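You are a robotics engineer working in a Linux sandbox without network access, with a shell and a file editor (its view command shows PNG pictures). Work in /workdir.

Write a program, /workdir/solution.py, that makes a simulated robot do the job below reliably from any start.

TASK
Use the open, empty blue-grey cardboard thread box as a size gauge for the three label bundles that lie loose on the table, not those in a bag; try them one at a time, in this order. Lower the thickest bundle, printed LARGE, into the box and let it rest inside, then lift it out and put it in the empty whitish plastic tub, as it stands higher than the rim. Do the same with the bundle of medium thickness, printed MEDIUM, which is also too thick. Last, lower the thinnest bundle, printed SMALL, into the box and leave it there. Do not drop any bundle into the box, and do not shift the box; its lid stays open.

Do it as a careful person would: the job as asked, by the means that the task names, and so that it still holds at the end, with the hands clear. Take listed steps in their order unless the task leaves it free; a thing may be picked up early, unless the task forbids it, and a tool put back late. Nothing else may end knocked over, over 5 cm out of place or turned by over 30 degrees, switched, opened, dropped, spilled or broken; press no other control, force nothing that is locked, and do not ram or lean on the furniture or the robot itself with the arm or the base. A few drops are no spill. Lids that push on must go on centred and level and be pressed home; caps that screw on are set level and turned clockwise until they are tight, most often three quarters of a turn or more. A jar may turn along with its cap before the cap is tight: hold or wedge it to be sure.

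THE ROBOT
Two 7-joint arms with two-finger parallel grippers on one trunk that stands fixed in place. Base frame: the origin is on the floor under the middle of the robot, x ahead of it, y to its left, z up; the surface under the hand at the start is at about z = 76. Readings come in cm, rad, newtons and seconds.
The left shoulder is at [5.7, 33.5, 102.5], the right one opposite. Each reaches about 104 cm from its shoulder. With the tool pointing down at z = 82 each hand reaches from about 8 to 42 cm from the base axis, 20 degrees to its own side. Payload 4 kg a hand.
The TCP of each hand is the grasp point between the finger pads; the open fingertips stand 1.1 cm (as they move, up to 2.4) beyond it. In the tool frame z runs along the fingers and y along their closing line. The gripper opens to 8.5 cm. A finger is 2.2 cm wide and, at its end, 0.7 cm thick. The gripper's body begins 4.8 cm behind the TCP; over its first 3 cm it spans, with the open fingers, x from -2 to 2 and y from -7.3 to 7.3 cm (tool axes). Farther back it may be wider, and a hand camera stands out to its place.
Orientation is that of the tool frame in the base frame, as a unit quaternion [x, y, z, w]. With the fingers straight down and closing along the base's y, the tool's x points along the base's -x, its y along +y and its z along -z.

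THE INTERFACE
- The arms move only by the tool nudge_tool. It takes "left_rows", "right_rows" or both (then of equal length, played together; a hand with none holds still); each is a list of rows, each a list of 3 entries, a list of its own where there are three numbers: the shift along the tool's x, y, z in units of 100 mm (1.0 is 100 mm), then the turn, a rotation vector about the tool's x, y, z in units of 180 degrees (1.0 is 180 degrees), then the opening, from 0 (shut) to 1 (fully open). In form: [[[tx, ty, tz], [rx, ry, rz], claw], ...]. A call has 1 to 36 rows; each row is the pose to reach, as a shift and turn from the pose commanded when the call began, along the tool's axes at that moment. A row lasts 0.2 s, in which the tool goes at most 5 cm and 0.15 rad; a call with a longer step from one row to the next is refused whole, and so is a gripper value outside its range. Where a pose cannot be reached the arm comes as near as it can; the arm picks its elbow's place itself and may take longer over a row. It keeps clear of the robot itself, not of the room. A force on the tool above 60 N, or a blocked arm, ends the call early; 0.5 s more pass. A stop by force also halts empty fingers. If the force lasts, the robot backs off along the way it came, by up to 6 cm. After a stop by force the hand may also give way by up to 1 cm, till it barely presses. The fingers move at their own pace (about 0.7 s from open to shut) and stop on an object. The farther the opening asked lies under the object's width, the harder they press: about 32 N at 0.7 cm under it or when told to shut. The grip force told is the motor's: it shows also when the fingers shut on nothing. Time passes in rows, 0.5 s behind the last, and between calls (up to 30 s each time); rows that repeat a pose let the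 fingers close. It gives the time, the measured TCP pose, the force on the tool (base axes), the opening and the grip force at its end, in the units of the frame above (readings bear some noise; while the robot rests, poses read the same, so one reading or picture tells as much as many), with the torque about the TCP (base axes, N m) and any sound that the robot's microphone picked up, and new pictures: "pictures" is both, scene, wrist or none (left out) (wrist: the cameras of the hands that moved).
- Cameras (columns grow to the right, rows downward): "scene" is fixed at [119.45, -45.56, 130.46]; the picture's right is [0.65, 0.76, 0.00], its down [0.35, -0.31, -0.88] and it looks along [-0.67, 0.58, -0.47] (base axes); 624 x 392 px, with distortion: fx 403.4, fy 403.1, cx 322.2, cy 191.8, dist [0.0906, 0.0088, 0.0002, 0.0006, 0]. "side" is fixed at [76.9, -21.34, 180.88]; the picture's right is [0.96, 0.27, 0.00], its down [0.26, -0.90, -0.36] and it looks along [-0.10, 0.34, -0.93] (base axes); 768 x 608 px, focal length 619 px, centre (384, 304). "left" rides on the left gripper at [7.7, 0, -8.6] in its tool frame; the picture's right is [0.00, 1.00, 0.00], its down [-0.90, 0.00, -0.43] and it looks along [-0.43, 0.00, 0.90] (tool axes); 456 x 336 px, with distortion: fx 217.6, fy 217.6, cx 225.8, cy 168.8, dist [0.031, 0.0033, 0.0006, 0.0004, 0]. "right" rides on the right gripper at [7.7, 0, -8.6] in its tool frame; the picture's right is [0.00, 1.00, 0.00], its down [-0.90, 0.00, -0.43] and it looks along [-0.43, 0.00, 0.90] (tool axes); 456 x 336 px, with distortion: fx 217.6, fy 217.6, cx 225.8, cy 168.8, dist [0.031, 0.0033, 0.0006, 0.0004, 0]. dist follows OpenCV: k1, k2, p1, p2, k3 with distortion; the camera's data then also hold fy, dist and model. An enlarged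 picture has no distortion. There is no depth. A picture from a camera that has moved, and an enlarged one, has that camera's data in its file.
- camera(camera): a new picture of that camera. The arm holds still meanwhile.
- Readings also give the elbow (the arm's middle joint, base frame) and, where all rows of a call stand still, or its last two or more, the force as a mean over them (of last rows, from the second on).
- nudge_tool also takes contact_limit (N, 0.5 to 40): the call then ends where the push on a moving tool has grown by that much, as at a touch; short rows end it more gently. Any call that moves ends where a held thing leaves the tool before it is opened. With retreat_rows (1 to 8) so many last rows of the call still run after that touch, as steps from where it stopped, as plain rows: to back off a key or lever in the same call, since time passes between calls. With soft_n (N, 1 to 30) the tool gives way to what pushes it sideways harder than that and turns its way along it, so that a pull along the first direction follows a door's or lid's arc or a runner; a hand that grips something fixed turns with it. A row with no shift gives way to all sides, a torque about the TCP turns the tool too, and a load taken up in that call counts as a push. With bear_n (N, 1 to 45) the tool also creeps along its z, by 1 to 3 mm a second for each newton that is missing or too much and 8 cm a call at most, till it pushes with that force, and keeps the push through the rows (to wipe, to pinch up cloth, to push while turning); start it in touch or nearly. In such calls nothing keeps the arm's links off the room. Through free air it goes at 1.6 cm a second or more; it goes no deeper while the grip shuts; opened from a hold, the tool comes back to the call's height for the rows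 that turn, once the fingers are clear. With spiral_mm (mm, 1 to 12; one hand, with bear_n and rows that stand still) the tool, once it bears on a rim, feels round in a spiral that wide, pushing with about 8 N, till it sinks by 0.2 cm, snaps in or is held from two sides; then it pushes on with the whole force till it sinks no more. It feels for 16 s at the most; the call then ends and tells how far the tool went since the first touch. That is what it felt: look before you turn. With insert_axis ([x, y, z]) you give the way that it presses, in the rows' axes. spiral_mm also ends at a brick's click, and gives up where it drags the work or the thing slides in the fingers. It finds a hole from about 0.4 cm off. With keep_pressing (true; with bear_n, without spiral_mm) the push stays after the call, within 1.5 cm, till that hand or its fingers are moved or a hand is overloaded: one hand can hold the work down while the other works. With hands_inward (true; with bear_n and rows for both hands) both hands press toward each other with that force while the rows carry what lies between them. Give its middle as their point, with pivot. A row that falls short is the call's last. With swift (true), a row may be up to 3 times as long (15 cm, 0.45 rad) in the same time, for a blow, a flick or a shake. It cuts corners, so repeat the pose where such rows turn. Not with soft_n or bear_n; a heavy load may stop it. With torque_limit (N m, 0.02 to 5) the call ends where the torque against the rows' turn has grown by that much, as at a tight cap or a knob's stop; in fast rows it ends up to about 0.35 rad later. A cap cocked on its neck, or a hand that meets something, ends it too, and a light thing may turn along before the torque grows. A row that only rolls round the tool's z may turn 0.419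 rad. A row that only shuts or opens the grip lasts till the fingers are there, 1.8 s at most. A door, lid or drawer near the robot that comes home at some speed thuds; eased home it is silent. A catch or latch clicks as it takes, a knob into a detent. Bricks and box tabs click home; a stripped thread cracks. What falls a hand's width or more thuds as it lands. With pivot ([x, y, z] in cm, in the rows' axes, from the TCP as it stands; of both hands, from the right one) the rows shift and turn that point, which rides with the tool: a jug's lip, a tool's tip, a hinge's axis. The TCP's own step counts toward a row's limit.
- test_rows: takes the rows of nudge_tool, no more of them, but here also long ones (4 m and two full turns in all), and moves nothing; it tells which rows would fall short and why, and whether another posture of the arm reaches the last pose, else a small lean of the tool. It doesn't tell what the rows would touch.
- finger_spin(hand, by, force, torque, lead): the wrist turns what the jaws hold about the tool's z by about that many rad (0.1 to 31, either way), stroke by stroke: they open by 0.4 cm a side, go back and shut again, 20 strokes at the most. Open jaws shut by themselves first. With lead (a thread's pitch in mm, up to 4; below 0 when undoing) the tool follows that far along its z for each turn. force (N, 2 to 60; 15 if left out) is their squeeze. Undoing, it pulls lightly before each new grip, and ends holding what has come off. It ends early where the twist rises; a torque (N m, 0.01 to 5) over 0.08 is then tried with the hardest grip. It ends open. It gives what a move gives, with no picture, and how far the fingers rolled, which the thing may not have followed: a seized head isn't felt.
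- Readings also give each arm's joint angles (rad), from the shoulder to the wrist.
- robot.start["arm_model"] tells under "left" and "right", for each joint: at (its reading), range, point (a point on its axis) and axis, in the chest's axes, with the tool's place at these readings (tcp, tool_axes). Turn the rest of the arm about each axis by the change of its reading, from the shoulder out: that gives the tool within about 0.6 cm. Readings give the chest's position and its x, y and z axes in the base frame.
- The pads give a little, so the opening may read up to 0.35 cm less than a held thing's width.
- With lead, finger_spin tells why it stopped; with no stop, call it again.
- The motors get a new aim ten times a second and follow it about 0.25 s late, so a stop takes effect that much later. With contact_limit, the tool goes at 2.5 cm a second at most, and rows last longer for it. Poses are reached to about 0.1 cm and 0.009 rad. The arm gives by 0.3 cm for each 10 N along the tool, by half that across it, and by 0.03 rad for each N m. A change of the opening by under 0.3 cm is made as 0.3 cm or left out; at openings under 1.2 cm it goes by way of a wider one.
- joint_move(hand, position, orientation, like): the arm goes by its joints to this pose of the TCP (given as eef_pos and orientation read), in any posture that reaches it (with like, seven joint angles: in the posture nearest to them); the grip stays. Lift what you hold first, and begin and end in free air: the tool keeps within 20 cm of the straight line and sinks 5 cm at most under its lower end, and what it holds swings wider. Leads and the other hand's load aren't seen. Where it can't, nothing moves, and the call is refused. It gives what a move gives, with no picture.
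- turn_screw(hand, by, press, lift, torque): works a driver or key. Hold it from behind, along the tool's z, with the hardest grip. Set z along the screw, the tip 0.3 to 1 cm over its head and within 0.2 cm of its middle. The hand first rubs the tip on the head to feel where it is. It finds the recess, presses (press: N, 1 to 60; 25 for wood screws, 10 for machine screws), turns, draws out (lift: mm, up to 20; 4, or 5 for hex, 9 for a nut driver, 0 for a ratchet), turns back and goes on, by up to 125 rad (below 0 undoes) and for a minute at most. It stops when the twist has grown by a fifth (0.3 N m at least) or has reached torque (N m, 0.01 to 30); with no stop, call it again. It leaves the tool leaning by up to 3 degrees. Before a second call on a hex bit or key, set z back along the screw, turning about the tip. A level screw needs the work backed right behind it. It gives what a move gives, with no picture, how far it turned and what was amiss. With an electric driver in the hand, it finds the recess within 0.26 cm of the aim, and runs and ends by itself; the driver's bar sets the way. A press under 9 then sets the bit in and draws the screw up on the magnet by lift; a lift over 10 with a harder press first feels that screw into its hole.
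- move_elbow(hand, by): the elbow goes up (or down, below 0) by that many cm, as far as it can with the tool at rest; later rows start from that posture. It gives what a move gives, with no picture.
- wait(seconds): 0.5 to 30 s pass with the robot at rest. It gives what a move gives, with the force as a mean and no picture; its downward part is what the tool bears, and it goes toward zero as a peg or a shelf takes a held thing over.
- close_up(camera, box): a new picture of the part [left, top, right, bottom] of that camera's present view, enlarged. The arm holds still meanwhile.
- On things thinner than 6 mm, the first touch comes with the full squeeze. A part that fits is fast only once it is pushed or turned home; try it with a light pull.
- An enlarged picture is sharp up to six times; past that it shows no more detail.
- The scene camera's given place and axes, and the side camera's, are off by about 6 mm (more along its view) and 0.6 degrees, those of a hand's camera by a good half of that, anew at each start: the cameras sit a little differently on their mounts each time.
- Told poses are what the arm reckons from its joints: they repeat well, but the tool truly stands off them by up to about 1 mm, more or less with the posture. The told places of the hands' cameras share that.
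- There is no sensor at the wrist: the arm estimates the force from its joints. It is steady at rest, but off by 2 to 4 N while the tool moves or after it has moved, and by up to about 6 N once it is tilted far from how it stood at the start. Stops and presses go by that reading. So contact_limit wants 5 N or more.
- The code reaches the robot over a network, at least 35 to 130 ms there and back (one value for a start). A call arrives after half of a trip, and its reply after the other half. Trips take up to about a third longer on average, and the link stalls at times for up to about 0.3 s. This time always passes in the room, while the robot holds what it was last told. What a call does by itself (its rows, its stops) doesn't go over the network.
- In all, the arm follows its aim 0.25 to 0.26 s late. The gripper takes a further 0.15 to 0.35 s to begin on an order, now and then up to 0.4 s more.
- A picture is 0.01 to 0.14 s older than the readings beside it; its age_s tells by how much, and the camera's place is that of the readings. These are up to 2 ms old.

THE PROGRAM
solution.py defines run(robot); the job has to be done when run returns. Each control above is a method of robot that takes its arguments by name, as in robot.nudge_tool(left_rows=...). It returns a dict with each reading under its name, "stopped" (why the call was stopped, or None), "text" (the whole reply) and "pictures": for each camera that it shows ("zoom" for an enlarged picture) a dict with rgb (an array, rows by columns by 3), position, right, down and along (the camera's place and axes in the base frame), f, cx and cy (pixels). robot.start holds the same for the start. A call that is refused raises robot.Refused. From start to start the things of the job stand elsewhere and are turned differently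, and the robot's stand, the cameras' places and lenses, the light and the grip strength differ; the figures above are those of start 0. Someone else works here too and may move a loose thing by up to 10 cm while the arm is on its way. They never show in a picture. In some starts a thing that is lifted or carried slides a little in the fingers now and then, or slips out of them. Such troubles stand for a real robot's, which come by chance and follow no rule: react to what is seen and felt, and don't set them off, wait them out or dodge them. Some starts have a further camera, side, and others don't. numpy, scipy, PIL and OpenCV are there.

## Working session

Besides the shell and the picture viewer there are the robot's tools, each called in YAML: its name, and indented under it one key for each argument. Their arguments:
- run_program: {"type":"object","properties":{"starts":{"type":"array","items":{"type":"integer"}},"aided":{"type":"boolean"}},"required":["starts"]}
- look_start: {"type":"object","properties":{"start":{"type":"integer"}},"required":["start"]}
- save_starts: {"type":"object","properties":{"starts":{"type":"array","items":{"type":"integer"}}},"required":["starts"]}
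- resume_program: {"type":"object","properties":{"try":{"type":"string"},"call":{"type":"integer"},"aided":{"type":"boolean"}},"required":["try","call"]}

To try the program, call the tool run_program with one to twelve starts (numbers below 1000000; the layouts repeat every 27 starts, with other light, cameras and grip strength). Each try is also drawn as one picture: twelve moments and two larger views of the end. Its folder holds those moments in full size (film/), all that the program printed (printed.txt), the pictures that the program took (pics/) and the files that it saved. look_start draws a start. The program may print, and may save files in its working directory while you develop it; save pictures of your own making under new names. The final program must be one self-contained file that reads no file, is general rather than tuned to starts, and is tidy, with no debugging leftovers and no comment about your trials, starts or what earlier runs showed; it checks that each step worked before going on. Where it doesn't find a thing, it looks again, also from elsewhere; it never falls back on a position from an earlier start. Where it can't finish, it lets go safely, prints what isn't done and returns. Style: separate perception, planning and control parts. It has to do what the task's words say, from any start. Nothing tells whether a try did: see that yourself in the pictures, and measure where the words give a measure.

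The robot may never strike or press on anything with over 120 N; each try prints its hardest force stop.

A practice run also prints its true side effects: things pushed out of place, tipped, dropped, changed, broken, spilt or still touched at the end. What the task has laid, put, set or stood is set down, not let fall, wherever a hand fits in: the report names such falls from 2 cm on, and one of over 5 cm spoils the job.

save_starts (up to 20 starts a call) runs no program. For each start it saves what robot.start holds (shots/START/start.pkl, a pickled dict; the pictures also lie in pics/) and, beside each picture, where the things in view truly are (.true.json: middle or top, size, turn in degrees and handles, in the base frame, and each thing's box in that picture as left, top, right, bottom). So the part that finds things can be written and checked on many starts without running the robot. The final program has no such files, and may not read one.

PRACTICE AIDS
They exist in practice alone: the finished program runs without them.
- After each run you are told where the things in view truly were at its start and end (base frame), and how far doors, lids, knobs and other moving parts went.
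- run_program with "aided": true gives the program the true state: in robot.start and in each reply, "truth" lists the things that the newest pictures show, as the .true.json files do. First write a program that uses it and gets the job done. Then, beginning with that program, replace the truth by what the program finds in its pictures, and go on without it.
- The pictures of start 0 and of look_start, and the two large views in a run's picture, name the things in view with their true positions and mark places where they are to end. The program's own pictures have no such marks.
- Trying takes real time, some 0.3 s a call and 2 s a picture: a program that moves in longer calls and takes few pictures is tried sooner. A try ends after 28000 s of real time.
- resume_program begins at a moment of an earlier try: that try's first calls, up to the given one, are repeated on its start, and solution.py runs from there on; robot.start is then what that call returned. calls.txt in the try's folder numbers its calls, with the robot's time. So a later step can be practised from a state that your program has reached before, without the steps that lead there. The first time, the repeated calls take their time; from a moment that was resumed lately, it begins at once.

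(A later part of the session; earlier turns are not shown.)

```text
SMALL rests in the box, its top 0.5 cm below the rim
Done: LARGE and MEDIUM are in the tub, SMALL is in the box

start 55: the program ran to its end; ended at 465 s after 271 calls; force stops 0; side effects: none; picture: runs/017_start55/film.png
truly, at the start (base frame, cm): bundle of 200 LARGE labels middle [68.9, -3.4, 77.6], turned -25.0 degrees; top thread box middle [81.6, -24.8, 82.4], turned -89.0 degrees; spare tub middle [87.4, 6.4, 81.9], turned 126.0 degrees; bundle of 150 MEDIUM labels middle [52.4, -6.9, 77.2], turned -83.0 degrees; bundle of 100 SMALL labels middle [58.9, 11.0, 76.8], turned -149.0 degrees; ribbon end of the tied rolls middle [37.5, -36.1, 83.7], its own corners [[42.2, -32.5, 82.7], [32.2, -34.4, 80.8], [31.7, -33.9, 84.2], [42.2, -32.5, 86.2]], 53% lying open; tied label rolls middle [36.7, -31.3, 81.6], turned -90.0 degrees; concrete weight middle [48.2, 31.1, 78.6], turned -90.0 degrees; size label middle [49.4, -27.3, 78.1], its own corners [[46.5, -26.1, 77.1], [47.0, -29.5, 77.6], [52.3, -28.5, 79.0], [51.8, -25.1, 78.6]], 100% lying open; care label middle [50.6, -24.6, 78.1], its own corners [[47.7, -26.1, 77.5], [50.5, -27.9, 78.4], [53.5, -23.2, 78.6], [50.7, -21.3, 77.8]], 100% lying open; care label middle [49.9, -25.5, 77.9], its own corners [[49.2, -22.3, 77.5], [46.9, -24.8, 76.8], [50.5, -28.7, 78.4], [52.9, -26.2, 79.0]], 100% lying open; care label middle [49.6, -23.7, 77.4], its own corners [[52.6, -22.6, 78.1], [50.1, -20.4, 77.3], [46.5, -24.8, 76.7], [49.1, -27.0, 77.5]], 100% lying open
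truly, at the end (base frame, cm): bundle of 200 LARGE labels middle [89.8, 5.9, 78.0], turned -107.0 degrees; top thread box middle [81.8, -24.8, 82.4], turned -89.0 degrees; spare tub middle [87.4, 6.4, 81.9], turned 126.0 degrees; bundle of 150 MEDIUM labels middle [90.3, 5.5, 80.8], turned -109.0 degrees; bundle of 100 SMALL labels middle [81.7, -24.6, 82.4], turned 91.0 degrees; ribbon end of the tied rolls middle [37.5, -36.1, 83.7], its own corners [[42.2, -32.5, 82.7], [32.2, -34.4, 80.8], [31.7, -33.9, 84.2], [42.2, -32.5, 86.2]], 53% lying open; tied label rolls middle [36.7, -31.3, 81.6], turned -90.0 degrees; fourth label of the ribbon middle [48.1, -55.7, 80.9], its own corners [[45.9, -53.7, 80.1], [45.5, -57.2, 80.1], [50.3, -57.8, 80.3], [50.7, -54.3, 80.3]], 99% lying open; care label middle [50.9, -37.8, 78.6], its own corners [[54.0, -37.1, 79.7], [51.5, -34.7, 79.5], [47.9, -38.5, 77.4], [50.4, -40.9, 77.7]], 100% lying open; brand label middle [48.3, -41.4, 77.1], its own corners [[45.2, -40.6, 76.3], [46.4, -43.9, 76.1], [51.4, -42.2, 77.9], [50.2, -38.9, 78.2]], 100% lying open; brand label middle [46.6, -36.8, 77.3], its own corners [[43.6, -35.8, 76.3], [44.4, -39.2, 76.6], [49.5, -37.8, 78.6], [48.7, -34.5, 78.0]], 100% lying open; care label middle [52.5, -32.7, 79.5], its own corners [[55.3, -30.9, 79.4], [52.1, -29.4, 79.4], [49.7, -34.4, 79.6], [52.9, -35.9, 79.7]], 100% lying open; care label middle [49.3, -34.1, 78.1], its own corners [[46.8, -32.2, 77.1], [46.6, -35.7, 77.0], [51.8, -36.0, 79.1], [52.1, -32.5, 79.2]], 100% lying open; brand label middle [46.8, -40.4, 76.8], its own corners [[48.6, -43.2, 76.9], [50.0, -40.1, 77.8], [45.1, -37.6, 76.7], [43.6, -40.7, 76.1]], 100% lying open; brand label middle [48.1, -37.2, 77.3], its own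 corners [[48.6, -40.4, 77.0], [50.9, -38.2, 78.6], [47.6, -33.9, 77.4], [45.2, -36.1, 76.2]], 100% lying open; label tub middle [57.3, -49.2, 81.9], turned -90.0 degrees
truly, parts that move: top thread box lid turns from 0 (shut) to 150 (open) degrees: 150 at the start, 150 to 150 on the way, 150 at the end; middle thread box lid turns from 0 (shut) to 150 (open) degrees: -0 at the start, -0 to -0 on the way, -0 at the end; bottom thread box lid turns from 0 (shut) to 150 (open) degrees: -0 at the start, -0 to -0 on the way, -0 at the end
LARGE rests in the box, its top 1.2 cm above the rim
LARGE lies in the tub
MEDIUM rests in the box, its top 0.3 cm above the rim
MEDIUM lies in the tub
SMALL rests in the box, its top 0.5 cm below the rim
Done: LARGE and MEDIUM are in the tub, SMALL is in the box

start 56: the program ran to its end; ended at 368 s after 226 calls; force stops 0; side effects: none; picture: runs/017_start56/film.png
truly, at the start (base frame, cm): bundle of 200 LARGE labels middle [51.2, -0.3, 77.6], turned -81.0 degrees; top thread box middle [76.6, -19.8, 82.4], turned -89.0 degrees; spare tub middle [59.0, 15.6, 81.9], turned 179.0 degrees; bundle of 150 MEDIUM labels middle [55.6, -7.8, 77.2], turned 45.0 degrees; bundle of 100 SMALL labels middle [36.3, -3.7, 76.8], turned 85.0 degrees; ribbon end of the tied rolls middle [32.5, -31.1, 83.7], its own corners [[37.2, -27.5, 82.7], [27.2, -29.4, 80.8], [26.7, -28.9, 84.2], [37.2, -27.5, 86.2]], 53% lying open; tied label rolls middle [31.7, -26.3, 81.6], turned -90.0 degrees; care label middle [47.5, -27.7, 79.5], its own corners [[50.3, -25.9, 79.4], [47.1, -24.4, 79.4], [44.7, -29.4, 79.6], [47.9, -30.9, 79.7]], 100% lying open; care label middle [44.9, -26.4, 78.5], its own corners [[42.2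, -28.0, 77.5], [44.8, -29.7, 78.8], [47.7, -24.9, 79.4], [44.9, -23.2, 78.0]], 100% lying open; size label middle [44.8, -23.8, 78.3], its own corners [[46.2, -20.7, 78.3], [42.8, -21.4, 77.2], [43.5, -26.8, 78.6], [46.8, -26.1, 79.4]], 100% lying open; size label middle [47.7, -24.8, 78.7], its own corners [[50.7, -26.1, 78.9], [50.1, -22.6, 78.4], [44.7, -23.7, 78.1], [45.3, -27.0, 78.8]], 100% lying open; size label middle [44.4, -22.3, 78.1], its own corners [[41.5, -21.0, 77.1], [42.0, -24.5, 77.6], [47.3, -23.5, 79.0], [46.8, -20.1, 78.6]], 100% lying open; care label middle [47.5, -24.8, 78.6], its own corners [[46.4, -27.9, 78.9], [49.8, -27.1, 79.1], [48.7, -21.7, 78.2], [45.3, -22.5, 78.0]], 100% lying open; care label middle [49.4, -29.1, 79.4], its own corners [[51.0, -26.2, 79.1], [47.5, -26.3, 79.3], [47.7, -31.9, 79.8], [51.2, -31.8, 79.5]], 100% lying open; care label middle [45.6, -19.6, 78.1], its own corners [[42.7, -21.1, 77.5], [45.5, -22.9, 78.4], [48.5, -18.2, 78.6], [45.7, -16.3, 77.8]], 100% lying open; care label middle [44.3, -29.1, 78.1], its own corners [[41.8, -27.2, 77.1], [41.6, -30.7, 77.0], [46.8, -31.0, 79.1], [47.1, -27.5, 79.2]], 100% lying open
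truly, at the end (base frame, cm): bundle of 200 LARGE labels middle [59.3, 16.1, 78.0], turned -48.0 degrees; top thread box middle [76.7, -19.7, 82.4], turned -88.0 degrees; spare tub middle [59.0, 15.6, 81.9], turned 179.0 degrees; bundle of 150 MEDIUM labels middle [59.9, 16.5, 80.8], turned 132.0 degrees; bundle of 100 SMALL labels middle [76.4, -19.5, 82.4], turned -89.0 degrees; ribbon end of the tied rolls middle [32.5, -31.1, 83.7], its own corners [[37.2, -27.5, 82.7], [27.2, -29.4, 80.8], [26.7, -28.9, 84.2], [37.2, -27.5, 86.2]], 53% lying open; fourth label of the ribbon middle [43.1, -50.7, 80.9], its own corners [[40.9, -48.7, 80.1], [40.5, -52.2, 80.1], [45.3, -52.8, 80.3], [45.7, -49.3, 80.3]], 99% lying open; label tub middle [52.3, -44.2, 81.9], turned -90.0 degrees; concrete weight middle [43.2, 36.1, 78.6], turned -90.0 degrees; label roll middle [43.1, -50.7, 78.7], turned -97.0 degrees; care label middle [45.9, -32.8, 78.6], its own corners [[49.0, -32.1, 79.7], [46.5, -29.7, 79.5], [42.9, -33.5, 77.4], [45.4, -35.9, 77.7]], 100% lying open; size label middle [48.1, -35.2, 78.0], its own corners [[45.0, -36.2, 77.6], [47.8, -38.0, 76.4], [51.2, -34.1, 78.3], [48.5, -32.4, 79.9]], 100% lying open; brand label middle [43.3, -36.4, 77.1], its own corners [[40.2, -35.6, 76.3], [41.4, -38.9, 76.1], [46.4, -37.1, 77.9], [45.2, -33.9, 78.2]], 100% lying open; third label of the ribbon middle [45.2, -51.0, 77.8], its own corners [[45.8, -49.3, 80.3], [45.3, -52.8, 80.3], [43.2, -52.5, 76.0], [43.7, -49.1, 76.0]], 54% lying open; brand label middle [41.8, -35.4, 76.8], its own corners [[43.6, -38.2, 76.9], [45.0, -35.1, 77.8], [40.1, -32.6, 76.7], [38.6, -35.7, 76.1]], 100% lying open; care label middle [49.4, -29.1, 79.4], its own corners [[51.0, -26.2, 79.1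], [47.5, -26.3, 79.3], [47.7, -31.9, 79.8], [51.2, -31.8, 79.5]], 100% lying open
truly, parts that move: middle thread box lid turns from 0 (shut) to 150 (open) degrees: -0 at the start, -0 to -0 on the way, -0 at the end; top thread box lid turns from 0 (shut) to 150 (open) degrees: 150 at the start, 150 to 150 on the way, 150 at the end; bottom thread box lid turns from 0 (shut) to 150 (open) degrees: -0 at the start, -0 to -0 on the way, -0 at the end
LARGE rests in the box, its top 1.2 cm above the rim
LARGE lies in the tub
MEDIUM rests in the box, its top 0.3 cm above the rim
MEDIUM lies in the tub
SMALL rests in the box, its top 0.5 cm below the rim
Done: LARGE and MEDIUM are in the tub, SMALL is in the box

start 57: the program ran to its end; ended at 442 s after 257 calls; force stops 0; side effects: none; picture: runs/017_start57/film.png
truly, at the start (base frame, cm): bundle of 200 LARGE labels middle [55.2, -1.4, 77.6], turned -119.0 degrees; top thread box middle [81.6, -14.8, 82.4], turned -89.0 degrees; spare tub middle [92.4, 13.3, 81.9], turned -105.0 degrees; bundle of 150 MEDIUM labels middle [44.8, 14.8, 77.2], turned -102.0 degrees; bundle of 100 SMALL labels middle [36.1, -5.7, 76.8], turned -172.0 degrees; ribbon end of the tied rolls middle [37.5, -26.1, 83.7], its own corners [[42.2, -22.5, 82.7], [32.2, -24.4, 80.8], [31.7, -23.9, 84.2], [42.2, -22.5, 86.2]], 53% lying open; tied label rolls middle [36.7, -21.3, 81.6], turned -90.0 degrees; care label middle [52.5, -22.7, 79.5], its own corners [[55.3, -20.9, 79.4], [52.1, -19.4, 79.4], [49.7, -24.4, 79.6], [52.9, -25.9, 79.7]], 100% lying open; care label middle [49.9, -21.4, 78.5], its own corners [[47.2, -23.0, 77.5], [49.8, -24.7, 78.8], [52.7, -19.9, 79.4], [49.9, -18.2, 78.0]],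 100% lying open; care label middle [49.3, -24.1, 78.1], its own corners [[46.8, -22.2, 77.1], [46.6, -25.7, 77.0], [51.8, -26.0, 79.1], [52.1, -22.5, 79.2]], 100% lying open; size label middle [49.8, -18.8, 78.3], its own corners [[51.2, -15.7, 78.3], [47.8, -16.4, 77.2], [48.5, -21.8, 78.6], [51.8, -21.1, 79.4]], 100% lying open; care label middle [50.9, -27.8, 78.6], its own corners [[54.0, -27.1, 79.7], [51.5, -24.7, 79.5], [47.9, -28.5, 77.4], [50.4, -30.9, 77.7]], 100% lying open; care label middle [54.4, -24.1, 79.4], its own corners [[56.0, -21.2, 79.1], [52.5, -21.3, 79.3], [52.7, -26.9, 79.8], [56.2, -26.8, 79.5]], 100% lying open; size label middle [49.4, -17.3, 78.1], its own corners [[46.5, -16.1, 77.1], [47.0, -19.5, 77.6], [52.3, -18.5, 79.0], [51.8, -15.1, 78.6]], 100% lying open; size label middle [52.7, -19.8, 78.7], its own corners [[55.7, -21.1, 78.9], [55.1, -17.6, 78.4], [49.7, -18.7, 78.1], [50.3, -22.0, 78.8]], 100% lying open; care label middle [52.5, -19.8, 78.6], its own corners [[51.4, -22.9, 78.9], [54.8, -22.1, 79.1], [53.7, -16.7, 78.2], [50.3, -17.5, 78.0]], 100% lying open
truly, at the end (base frame, cm): bundle of 200 LARGE labels middle [95.2, 12.8, 78.0], turned -105.0 degrees; top thread box middle [81.8, -14.7, 82.4], turned -89.0 degrees; spare tub middle [92.4, 13.3, 81.9], turned -105.0 degrees; bundle of 150 MEDIUM labels middle [95.3, 12.6, 80.8], turned 73.0 degrees; bundle of 100 SMALL labels middle [81.6, -14.7, 82.4], turned -74.0 degrees; fourth label of the ribbon middle [48.1, -45.7, 80.9], its own corners [[46.0, -43.7, 80.1], [45.5, -47.2, 80.1], [50.3, -47.8, 80.3], [50.7, -44.3, 80.3]], 99% lying open; ribbon end of the tied rolls middle [37.5, -26.1, 83.7], its own corners [[42.2, -22.5, 82.7], [32.2, -24.4, 80.8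], [31.7, -23.9, 84.2], [42.2, -22.5, 86.2]], 53% lying open; concrete weight middle [48.2, 41.1, 78.6], turned -90.0 degrees; label roll middle [48.1, -45.7, 78.7], turned -97.0 degrees; label tub middle [57.3, -39.2, 81.9], turned -90.0 degrees; third label of the ribbon middle [50.2, -46.0, 77.8], its own corners [[50.8, -44.3, 80.3], [50.4, -47.8, 80.3], [48.2, -47.5, 76.0], [48.7, -44.1, 76.0]], 54% lying open; end label of the ribbon middle [40.0, -44.7, 76.0], its own corners [[43.0, -43.4, 76.0], [42.6, -46.8, 76.0], [37.0, -46.1, 76.0], [37.4, -42.7, 76.0]], 100% lying open; single cut label middle [37.5, -40.0, 76.0], its own corners [[36.4, -36.9, 76.0], [34.2, -39.6, 76.0], [38.6, -43.1, 76.1], [40.8, -40.3, 76.0]], 100% lying open; second label of the ribbon middle [45.6, -45.4, 76.0], its own corners [[48.6, -44.1, 76.0], [48.2, -47.5, 76.0], [42.6, -46.8, 76.0], [43.0, -43.4, 76.0]], 100% lying open; brand label middle [48.3, -31.4, 77.1], its own corners [[45.2, -30.6, 76.3], [46.4, -33.9, 76.1], [51.4, -32.2, 77.9], [50.2, -28.9, 78.2]], 100% lying open; care label middle [50.9, -27.8, 78.6], its own corners [[54.0, -27.1, 79.7], [51.5, -24.7, 79.5], [47.9, -28.5, 77.4], [50.4, -30.9, 77.7]], 100% lying open
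truly, parts that move: top thread box lid turns from 0 (shut) to 150 (open) degrees: 150 at the start, 150 to 150 on the way, 150 at the end; middle thread box lid turns from 0 (shut) to 150 (open) degrees: -0 at the start, -0 to -0 on the way, -0 at the end; bottom thread box lid turns from 0 (shut) to 150 (open) degrees: -0 at the start, -0 to -0 on the way, -0 at the end
LARGE rests in the box, its top 1.1 cm above the rim
LARGE lies in the tub
MEDIUM rests in the box, its top 0.3 cm above the rim
MEDIUM lies in the tub
SMALL rests in the box, its top 0.5 cm below the rim
Done: LARGE and MEDIUM are in the tub, SMALL is in the box

start 58: the program ran to its end; ended at 471 s after 272 calls; force stops 0; side effects: none; picture: runs/017_start58/film.png
truly, at the start (base frame, cm): bundle of 200 LARGE labels middle [50.2, 6.1, 77.6], turned 140.0 degrees; top thread box middle [76.6, -19.8, 82.4], turned -89.0 degrees; spare tub middle [76.9, 12.2, 81.9], turned 145.0 degrees; bundle of 150 MEDIUM labels middle [41.5, 15.6, 77.2], turned 137.0 degrees; bundle of 100 SMALL labels middle [31.4, -5.3, 76.8], turned -111.0 degrees; ribbon end of the tied rolls middle [32.5, -31.1, 83.7], its own corners [[37.2, -27.5, 82.7], [27.2, -29.4, 80.8], [26.7, -28.9, 84.2], [37.2, -27.5, 86.2]], 53% lying open; tied label rolls middle [31.7, -26.3, 81.6], turned -90.0 degrees; care label middle [45.6, -19.6, 78.1], its own corners [[42.7, -21.1, 77.5], [45.5, -22.9, 78.4], [48.5, -18.2, 78.6], [45.7, -16.3, 77.8]], 100% lying open; care label middle [44.9, -20.5, 77.9], its own corners [[44.2, -17.3, 77.5], [41.9, -19.8, 76.8], [45.6, -23.7, 78.4], [47.9, -21.2, 79.0]], 100% lying open; size label middle [46.8, -18.9, 78.2], its own corners [[43.9, -17.5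, 77.3], [44.3, -21.0, 77.8], [49.7, -20.3, 79.0], [49.3, -16.8, 78.7]], 100% lying open; size label middle [44.4, -22.3, 78.1], its own corners [[41.5, -21.0, 77.1], [42.0, -24.5, 77.6], [47.3, -23.5, 79.0], [46.8, -20.1, 78.6]], 100% lying open; care label middle [44.6, -18.7, 77.4], its own corners [[47.6, -17.6, 78.1], [45.1, -15.4, 77.3], [41.5, -19.8, 76.7], [44.1, -22.0, 77.5]], 100% lying open; care label middle [47.2, -18.4, 78.0], its own corners [[50.2, -17.2, 78.5], [47.5, -15.1, 77.8], [44.1, -19.5, 77.6], [46.8, -21.6, 78.3]], 100% lying open; size label middle [44.8, -23.8, 78.3], its own corners [[46.2, -20.7, 78.3], [42.8, -21.4, 77.2], [43.5, -26.8, 78.6], [46.8, -26.1, 79.4]], 100% lying open; size label middle [43.3, -21.6, 76.9], its own corners [[40.6, -23.3, 76.0], [43.6, -24.9, 76.8], [46.0, -19.9, 77.8], [43.0, -18.3, 76.8]], 100% lying open; care label middle [44.9, -26.4, 78.5], its own corners [[42.2, -28.0, 77.5], [44.8, -29.7, 78.8], [47.7, -24.9, 79.4], [44.9, -23.2, 78.0]], 100% lying open
truly, at the end (base frame, cm): bundle of 200 LARGE labels middle [77.6, 11.9, 78.0], turned 74.0 degrees; top thread box middle [76.7, -19.8, 82.4], turned -88.0 degrees; spare tub middle [76.9, 12.2, 81.9], turned 145.0 degrees; bundle of 150 MEDIUM labels middle [77.5, 11.9, 80.8], turned 73.0 degrees; bundle of 100 SMALL labels middle [76.6, -19.7, 82.4], turned 106.0 degrees; ribbon end of the tied rolls middle [32.5, -31.1, 83.7], its own corners [[37.2, -27.5, 82.7], [27.2, -29.4, 80.8], [26.7, -28.9, 84.2], [37.2, -27.5, 86.2]], 53% lying open; fourth label of the ribbon middle [43.1, -50.7, 80.9], its own corners [[40.9, -48.7, 80.1], [40.5, -52.2, 80.1], [45.3, -52.8, 80.3], [45.7, -49.3, 80.3]], 99% lying open; label tub middle [52.3, -44.2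, 81.9], turned -90.0 degrees; concrete weight middle [43.2, 36.1, 78.6], turned -90.0 degrees; label roll middle [43.1, -50.7, 78.7], turned -97.0 degrees; care label middle [45.9, -32.8, 78.6], its own corners [[49.0, -32.1, 79.7], [46.5, -29.7, 79.5], [42.9, -33.5, 77.4], [45.4, -35.9, 77.7]], 100% lying open; size label middle [48.1, -35.2, 78.0], its own corners [[45.0, -36.2, 77.6], [47.8, -38.0, 76.4], [51.2, -34.1, 78.3], [48.5, -32.4, 79.9]], 100% lying open; brand label middle [43.3, -36.4, 77.1], its own corners [[40.2, -35.6, 76.3], [41.4, -38.9, 76.1], [46.4, -37.1, 77.9], [45.2, -33.9, 78.2]], 100% lying open; third label of the ribbon middle [45.2, -51.0, 77.8], its own corners [[45.8, -49.3, 80.3], [45.3, -52.8, 80.3], [43.2, -52.5, 76.0], [43.7, -49.1, 76.0]], 54% lying open; brand label middle [41.8, -35.4, 76.8], its own corners [[43.6, -38.2, 76.9], [45.0, -35.1, 77.8], [40.1, -32.6, 76.7], [38.6, -35.7, 76.1]], 100% lying open; care label middle [49.4, -29.1, 79.4], its own corners [[51.0, -26.2, 79.1], [47.5, -26.3, 79.3], [47.7, -31.9, 79.8], [51.2, -31.8, 79.5]], 100% lying open
truly, parts that move: middle thread box lid turns from 0 (shut) to 150 (open) degrees: -0 at the start, -0 to -0 on the way, -0 at the end; top thread box lid turns from 0 (shut) to 150 (open) degrees: 150 at the start, 150 to 150 on the way, 150 at the end; bottom thread box lid turns from 0 (shut) to 150 (open) degrees: -0 at the start, -0 to -0 on the way, -0 at the end
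LARGE rests in the box, its top 1.1 cm above the rim
LARGE lies in the tub
MEDIUM no longer lies where it was seen
MEDIUM rests in the box, its top 0.3 cm above the rim
MEDIUM lies in the tub
SMALL rests in the box, its top 0.5 cm below the rim
Done: LARGE and MEDIUM are in the tub, SMALL is in the box
```

```bash
cd /workdir; grep -n -i "block" runs/017_start53/calls.txt | cut -c1-300; head -70 runs/017_start53/calls.txt | cut -c1-260
```

```text
1 6.2 s nudge_tool
2 14.8 s nudge_tool
3 15.6 s nudge_tool
4 24.0 s joint_move
5 29.6 s nudge_tool
6 30.7 s wait
7 30.7 s camera
8 35.3 s nudge_tool
9 36.4 s wait
10 36.5 s camera
11 39.2 s nudge_tool
12 40.3 s wait
13 40.4 s camera
14 42.5 s nudge_tool
15 43.6 s wait
16 43.7 s camera
17 47.3 s nudge_tool
18 48.4 s wait
19 48.4 s camera
20 54.1 s nudge_tool
21 58.7 s nudge_tool
22 59.7 s nudge_tool
23 60.7 s wait
24 60.8 s camera
25 65.4 s nudge_tool
26 66.5 s wait
27 66.6 s camera
28 69.2 s nudge_tool
29 70.2 s wait
30 70.3 s camera
31 72.5 s nudge_tool
32 73.7 s wait
33 73.8 s camera
34 77.4 s nudge_tool
35 78.5 s wait
36 78.6 s camera
37 87.6 s nudge_tool
38 88.7 s wait
39 88.8 s camera
40 91.1 s nudge_tool
41 92.2 s wait
42 92.3 s camera
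43 94.6 s nudge_tool
44 95.7 s wait
45 95.8 s camera
46 101.8 s nudge_tool
47 102.8 s wait
48 102.9 s camera
49 105.3 s nudge_tool
50 106.3 s wait
51 106.4 s camera
52 108.8 s nudge_tool
53 109.8 s wait
54 109.9 s camera
55 111.9 s nudge_tool
56 115.8 s nudge_tool
57 116.9 s wait
58 116.9 s camera
59 120.3 s nudge_tool
60 121.7 s nudge_tool
61 123.0 s nudge_tool
62 124.4 s nudge_tool
63 129.0 s nudge_tool
64 130.1 s wait
65 130.2 s camera
66 135.8 s nudge_tool
67 137.0 s nudge_tool
68 138.2 s nudge_tool
69 140.7 s wait
70 142.6 s nudge_tool
```

View /workdir/runs/017_start53/film.png

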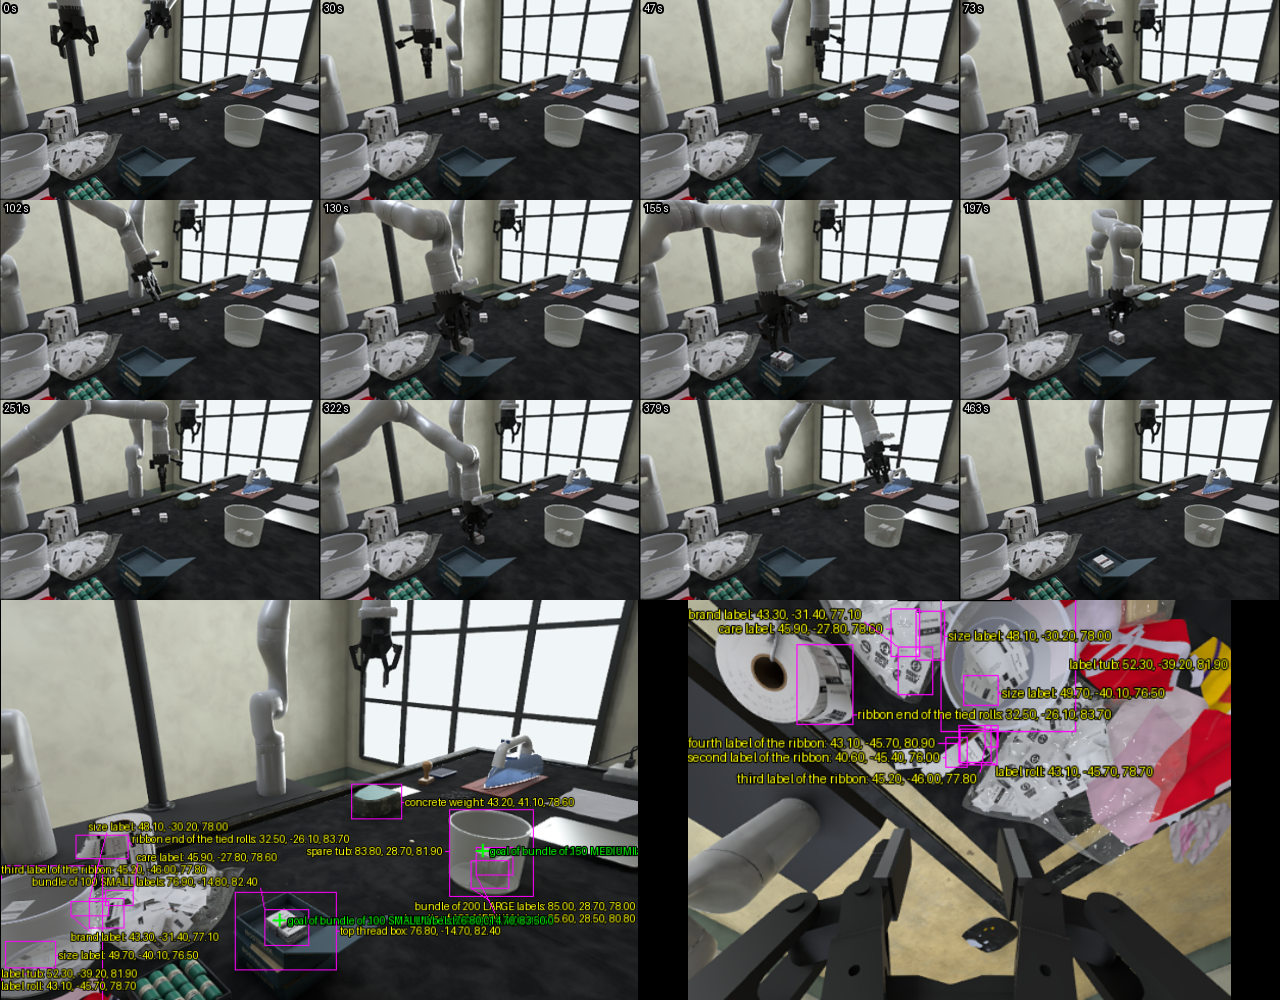

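save_starts:
  starts: [50,51,52,53,54,55,56,57,58,59,60,61,62,63,64,65,66,67,68,69]

```text
shots/50: start.pkl, pics/000_scene.true.json, pics/000_right.true.json, pics/000_left.true.json, pics/000_side.true.json
shots/51: start.pkl, pics/000_scene.true.json, pics/000_right.true.json, pics/000_left.true.json, pics/000_side.true.json
shots/52: start.pkl, pics/000_scene.true.json, pics/000_right.true.json, pics/000_left.true.json, pics/000_side.true.json
shots/53: start.pkl, pics/000_scene.true.json, pics/000_right.true.json, pics/000_left.true.json, pics/000_side.true.json
shots/54: start.pkl, pics/000_scene.true.json, pics/000_right.true.json, pics/000_left.true.json, pics/000_side.true.json
shots/55: start.pkl, pics/000_scene.true.json, pics/000_right.true.json, pics/000_left.true.json, pics/000_side.true.json
shots/56: start.pkl, pics/000_scene.true.json, pics/000_right.true.json, pics/000_left.true.json, pics/000_side.true.json
shots/57: start.pkl, pics/000_scene.true.json, pics/000_right.true.json, pics/000_left.true.json, pics/000_side.true.json
shots/58: start.pkl, pics/000_scene.true.json, pics/000_right.true.json, pics/000_left.true.json, pics/000_side.true.json
shots/59: start.pkl, pics/000_scene.true.json, pics/000_right.true.json, pics/000_left.true.json, pics/000_side.true.json
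shots/60: start.pkl, pics/000_scene.true.json, pics/000_right.true.json, pics/000_left.true.json, pics/000_side.true.json
shots/61: start.pkl, pics/000_scene.true.json, pics/000_right.true.json, pics/000_left.true.json, pics/000_side.true.json
shots/62: start.pkl, pics/000_scene.true.json, pics/000_right.true.json, pics/000_left.true.json, pics/000_side.true.json
shots/63: start.pkl, pics/000_scene.true.json, pics/000_right.true.json, pics/000_left.true.json, pics/000_side.true.json
shots/64: start.pkl, pics/000_scene.true.json, pics/000_right.true.json, pics/000_left.true.json, pics/000_side.true.json
shots/65: start.pkl, pics/000_scene.true.json, pics/000_right.true.json, pics/000_left.true.json, pics/000_side.true.json
shots/66: start.pkl, pics/000_scene.true.json, pics/000_right.true.json, pics/000_left.true.json, pics/000_side.true.json
shots/67: start.pkl, pics/000_scene.true.json, pics/000_right.true.json, pics/000_left.true.json, pics/000_side.true.json
shots/68: start.pkl, pics/000_scene.true.json, pics/000_right.true.json, pics/000_left.true.json, pics/000_side.true.json
shots/69: start.pkl, pics/000_scene.true.json, pics/000_right.true.json, pics/000_left.true.json, pics/000_side.true.json
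```

```bash
cd /workdir; cat build.sh; cat src/z_debug.py; grep -l joint_move runs/01[67]*/calls.txt
```

```text
#!/bin/sh
cd /workdir
if [ "$1" = final ]; then cat src/[a-e]_*.py > solution.py; else cat src/[a-e]_*.py src/z_debug.py > solution.py; fi
python3 -m pyflakes solution.py 2>/dev/null; python3 -c "import ast;ast.parse(open('/workdir/solution.py').read())"; wc -l solution.py


# ---------------- development only ----------------
import pickle, time, traceback
_LOG = []
_trace = open("trace.txt", "w")
def _note(*a):
    print(*a, file=_trace, flush=True)
_look, _play, _run, _plan_step = Arm.look, Arm.play, run, plan_step
def _truth(reply):
    return [{k: t.get(k) for k in ("name", "centre", "size", "yaw")} for t in reply.get("truth", []) or []
            if t["name"].startswith(("bundle", "top thread", "spare"))]
class _Spy:
    def __init__(self, robot):
        self._r = robot; self.calls = 0
    def __getattr__(self, k):
        v = getattr(self._r, k)
        if k in ("camera", "nudge_tool", "wait", "joint_move", "move_elbow"):
            def f(**kw):
                self.calls += 1
                self.last = v(**kw)
                return self.last
            return f
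        return v
def _callers():
    return [f.name for f in traceback.extract_stack()[:-2] if f.name not in ("persist", "<lambda>", "run", "<module>", "carry_out", "_run_code", "_run_module_as_main", "run_path", "_run_module_code")][-4:]
def look(self):
    view = _look(self)
    r = self.robot.last
    _LOG.append(dict(n=len(_LOG), call=self.robot.calls, tag=_callers(), hand=self.hand, pic=r["pictures"][self.hand], tool=self.tool, gap=self.gap,
                     mount=self.mount, load=self.load and (self.load.name, self.load.frame), truth=_truth(r)))
    _note(self.robot.calls, "look", len(_LOG) - 1, self.hand, [(t["name"].split()[-2], t["centre"], t["yaw"]) for t in _LOG[-1]["truth"]])
    return view
def play(self, poses, **o):
    try:
        return _play(self, poses, **o)
    finally:
        r = self.readings; t = self.tool; g = poses[-1]
        _note(self.robot.calls, "t%.0f" % r["time_s"], self.hand[0], "/".join(_callers()[-3:]), len(poses), np.round(t[:3, 3], 2),
              "err %.2f %.1f" % (np.linalg.norm(t[:3, 3] - g[:3, 3]), np.degrees(np.linalg.norm(turn_vector(t[:3, :3].T @ g[:3, :3])))),
              "gap", r[self.hand + "_finger_gap"], "F", r[self.hand + "_wrist_force"], "J", np.round(r[self.hand + "_joint angles"], 1).tolist(), "lb %.2f" % self.reach.posture(t)[2], r["stopped"] or "", r.get("sound") or "",
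              *[l for l in r["text"].splitlines() if "sound" in l.lower() or "short" in l.lower()])
def plan_step(scene, reaches, bundle, goal, cost):
    t0 = time.process_time()
    c, final = _plan_step(scene, reaches, bundle, goal, cost)
    _note("PLAN", bundle.name, goal.__name__, np.round(bundle.centre, 2), "yaw %.0f" % np.degrees(azimuth_of(bundle.frame[:3, 1])), bundle.lies_flat, final,
          c and (c.hand, "cost %.2f" % c.cost, c.grasp.width, "lean %.0f %.0f" % tuple(np.degrees(np.arcsin(x[2, 0])) for x in (c.grasp.tool_for(bundle.frame), c.place)), np.round(c.place[:3, 3], 1)),
          "box", np.round(scene.box.centre, 2), "tub", np.round(scene.tub.centre, 2), "%.1fs" % (time.process_time() - t0))
    return c, final
_print_in_tub = print_in_tub
def print_in_tub(views, tub):
    r = _print_in_tub(views, tub)
    _note("PRINT", r)
    return r
_fit_tub = fit_tub
def fit_tub(views, tub):
    r = _fit_tub(views, tub)
    if len(views) == 1: _note("TUBFIT", r and np.round(r.centre - tub.centre, 2))
    return r
DROP = False
_move, _drops = Arm.move, []
def move(self, goal):
    if DROP and self.load and np.linalg.norm(goal[:3, 3] - self.tool[:3, 3]) > 4:
        if not _drops:
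            _drops.extend([np.random.default_rng(int(abs(self.robot.start["left_eef_pos"][0]) * 1000)), 0, 0])
        _drops[1] += 1
        if _drops[2] < 2 and _drops[0].random() < 0.2:
            _drops[2] += 1
            _move(self, self.reach.between(self.tool, goal, [_drops[0].uniform(0.3, 1)])[0])
            self.robot.nudge_tool(**{self.hand + "_rows": [[[0, 0, 0], [0, 0, 0], (self.gap + 0.7) / 8.5]]})
            print("DROPPED", self.load.name, np.round(self.carried.centre, 1), "call", self.robot.calls)
            self.play([self.tool])
    _move(self, goal)
Arm.move = move
Arm.look, Arm.play = look, play
def run(robot):
    try:
        _run(_Spy(robot))
    finally:
        pickle.dump(_LOG, open("log.pkl", "wb"))
runs/017_start53/calls.txt
```

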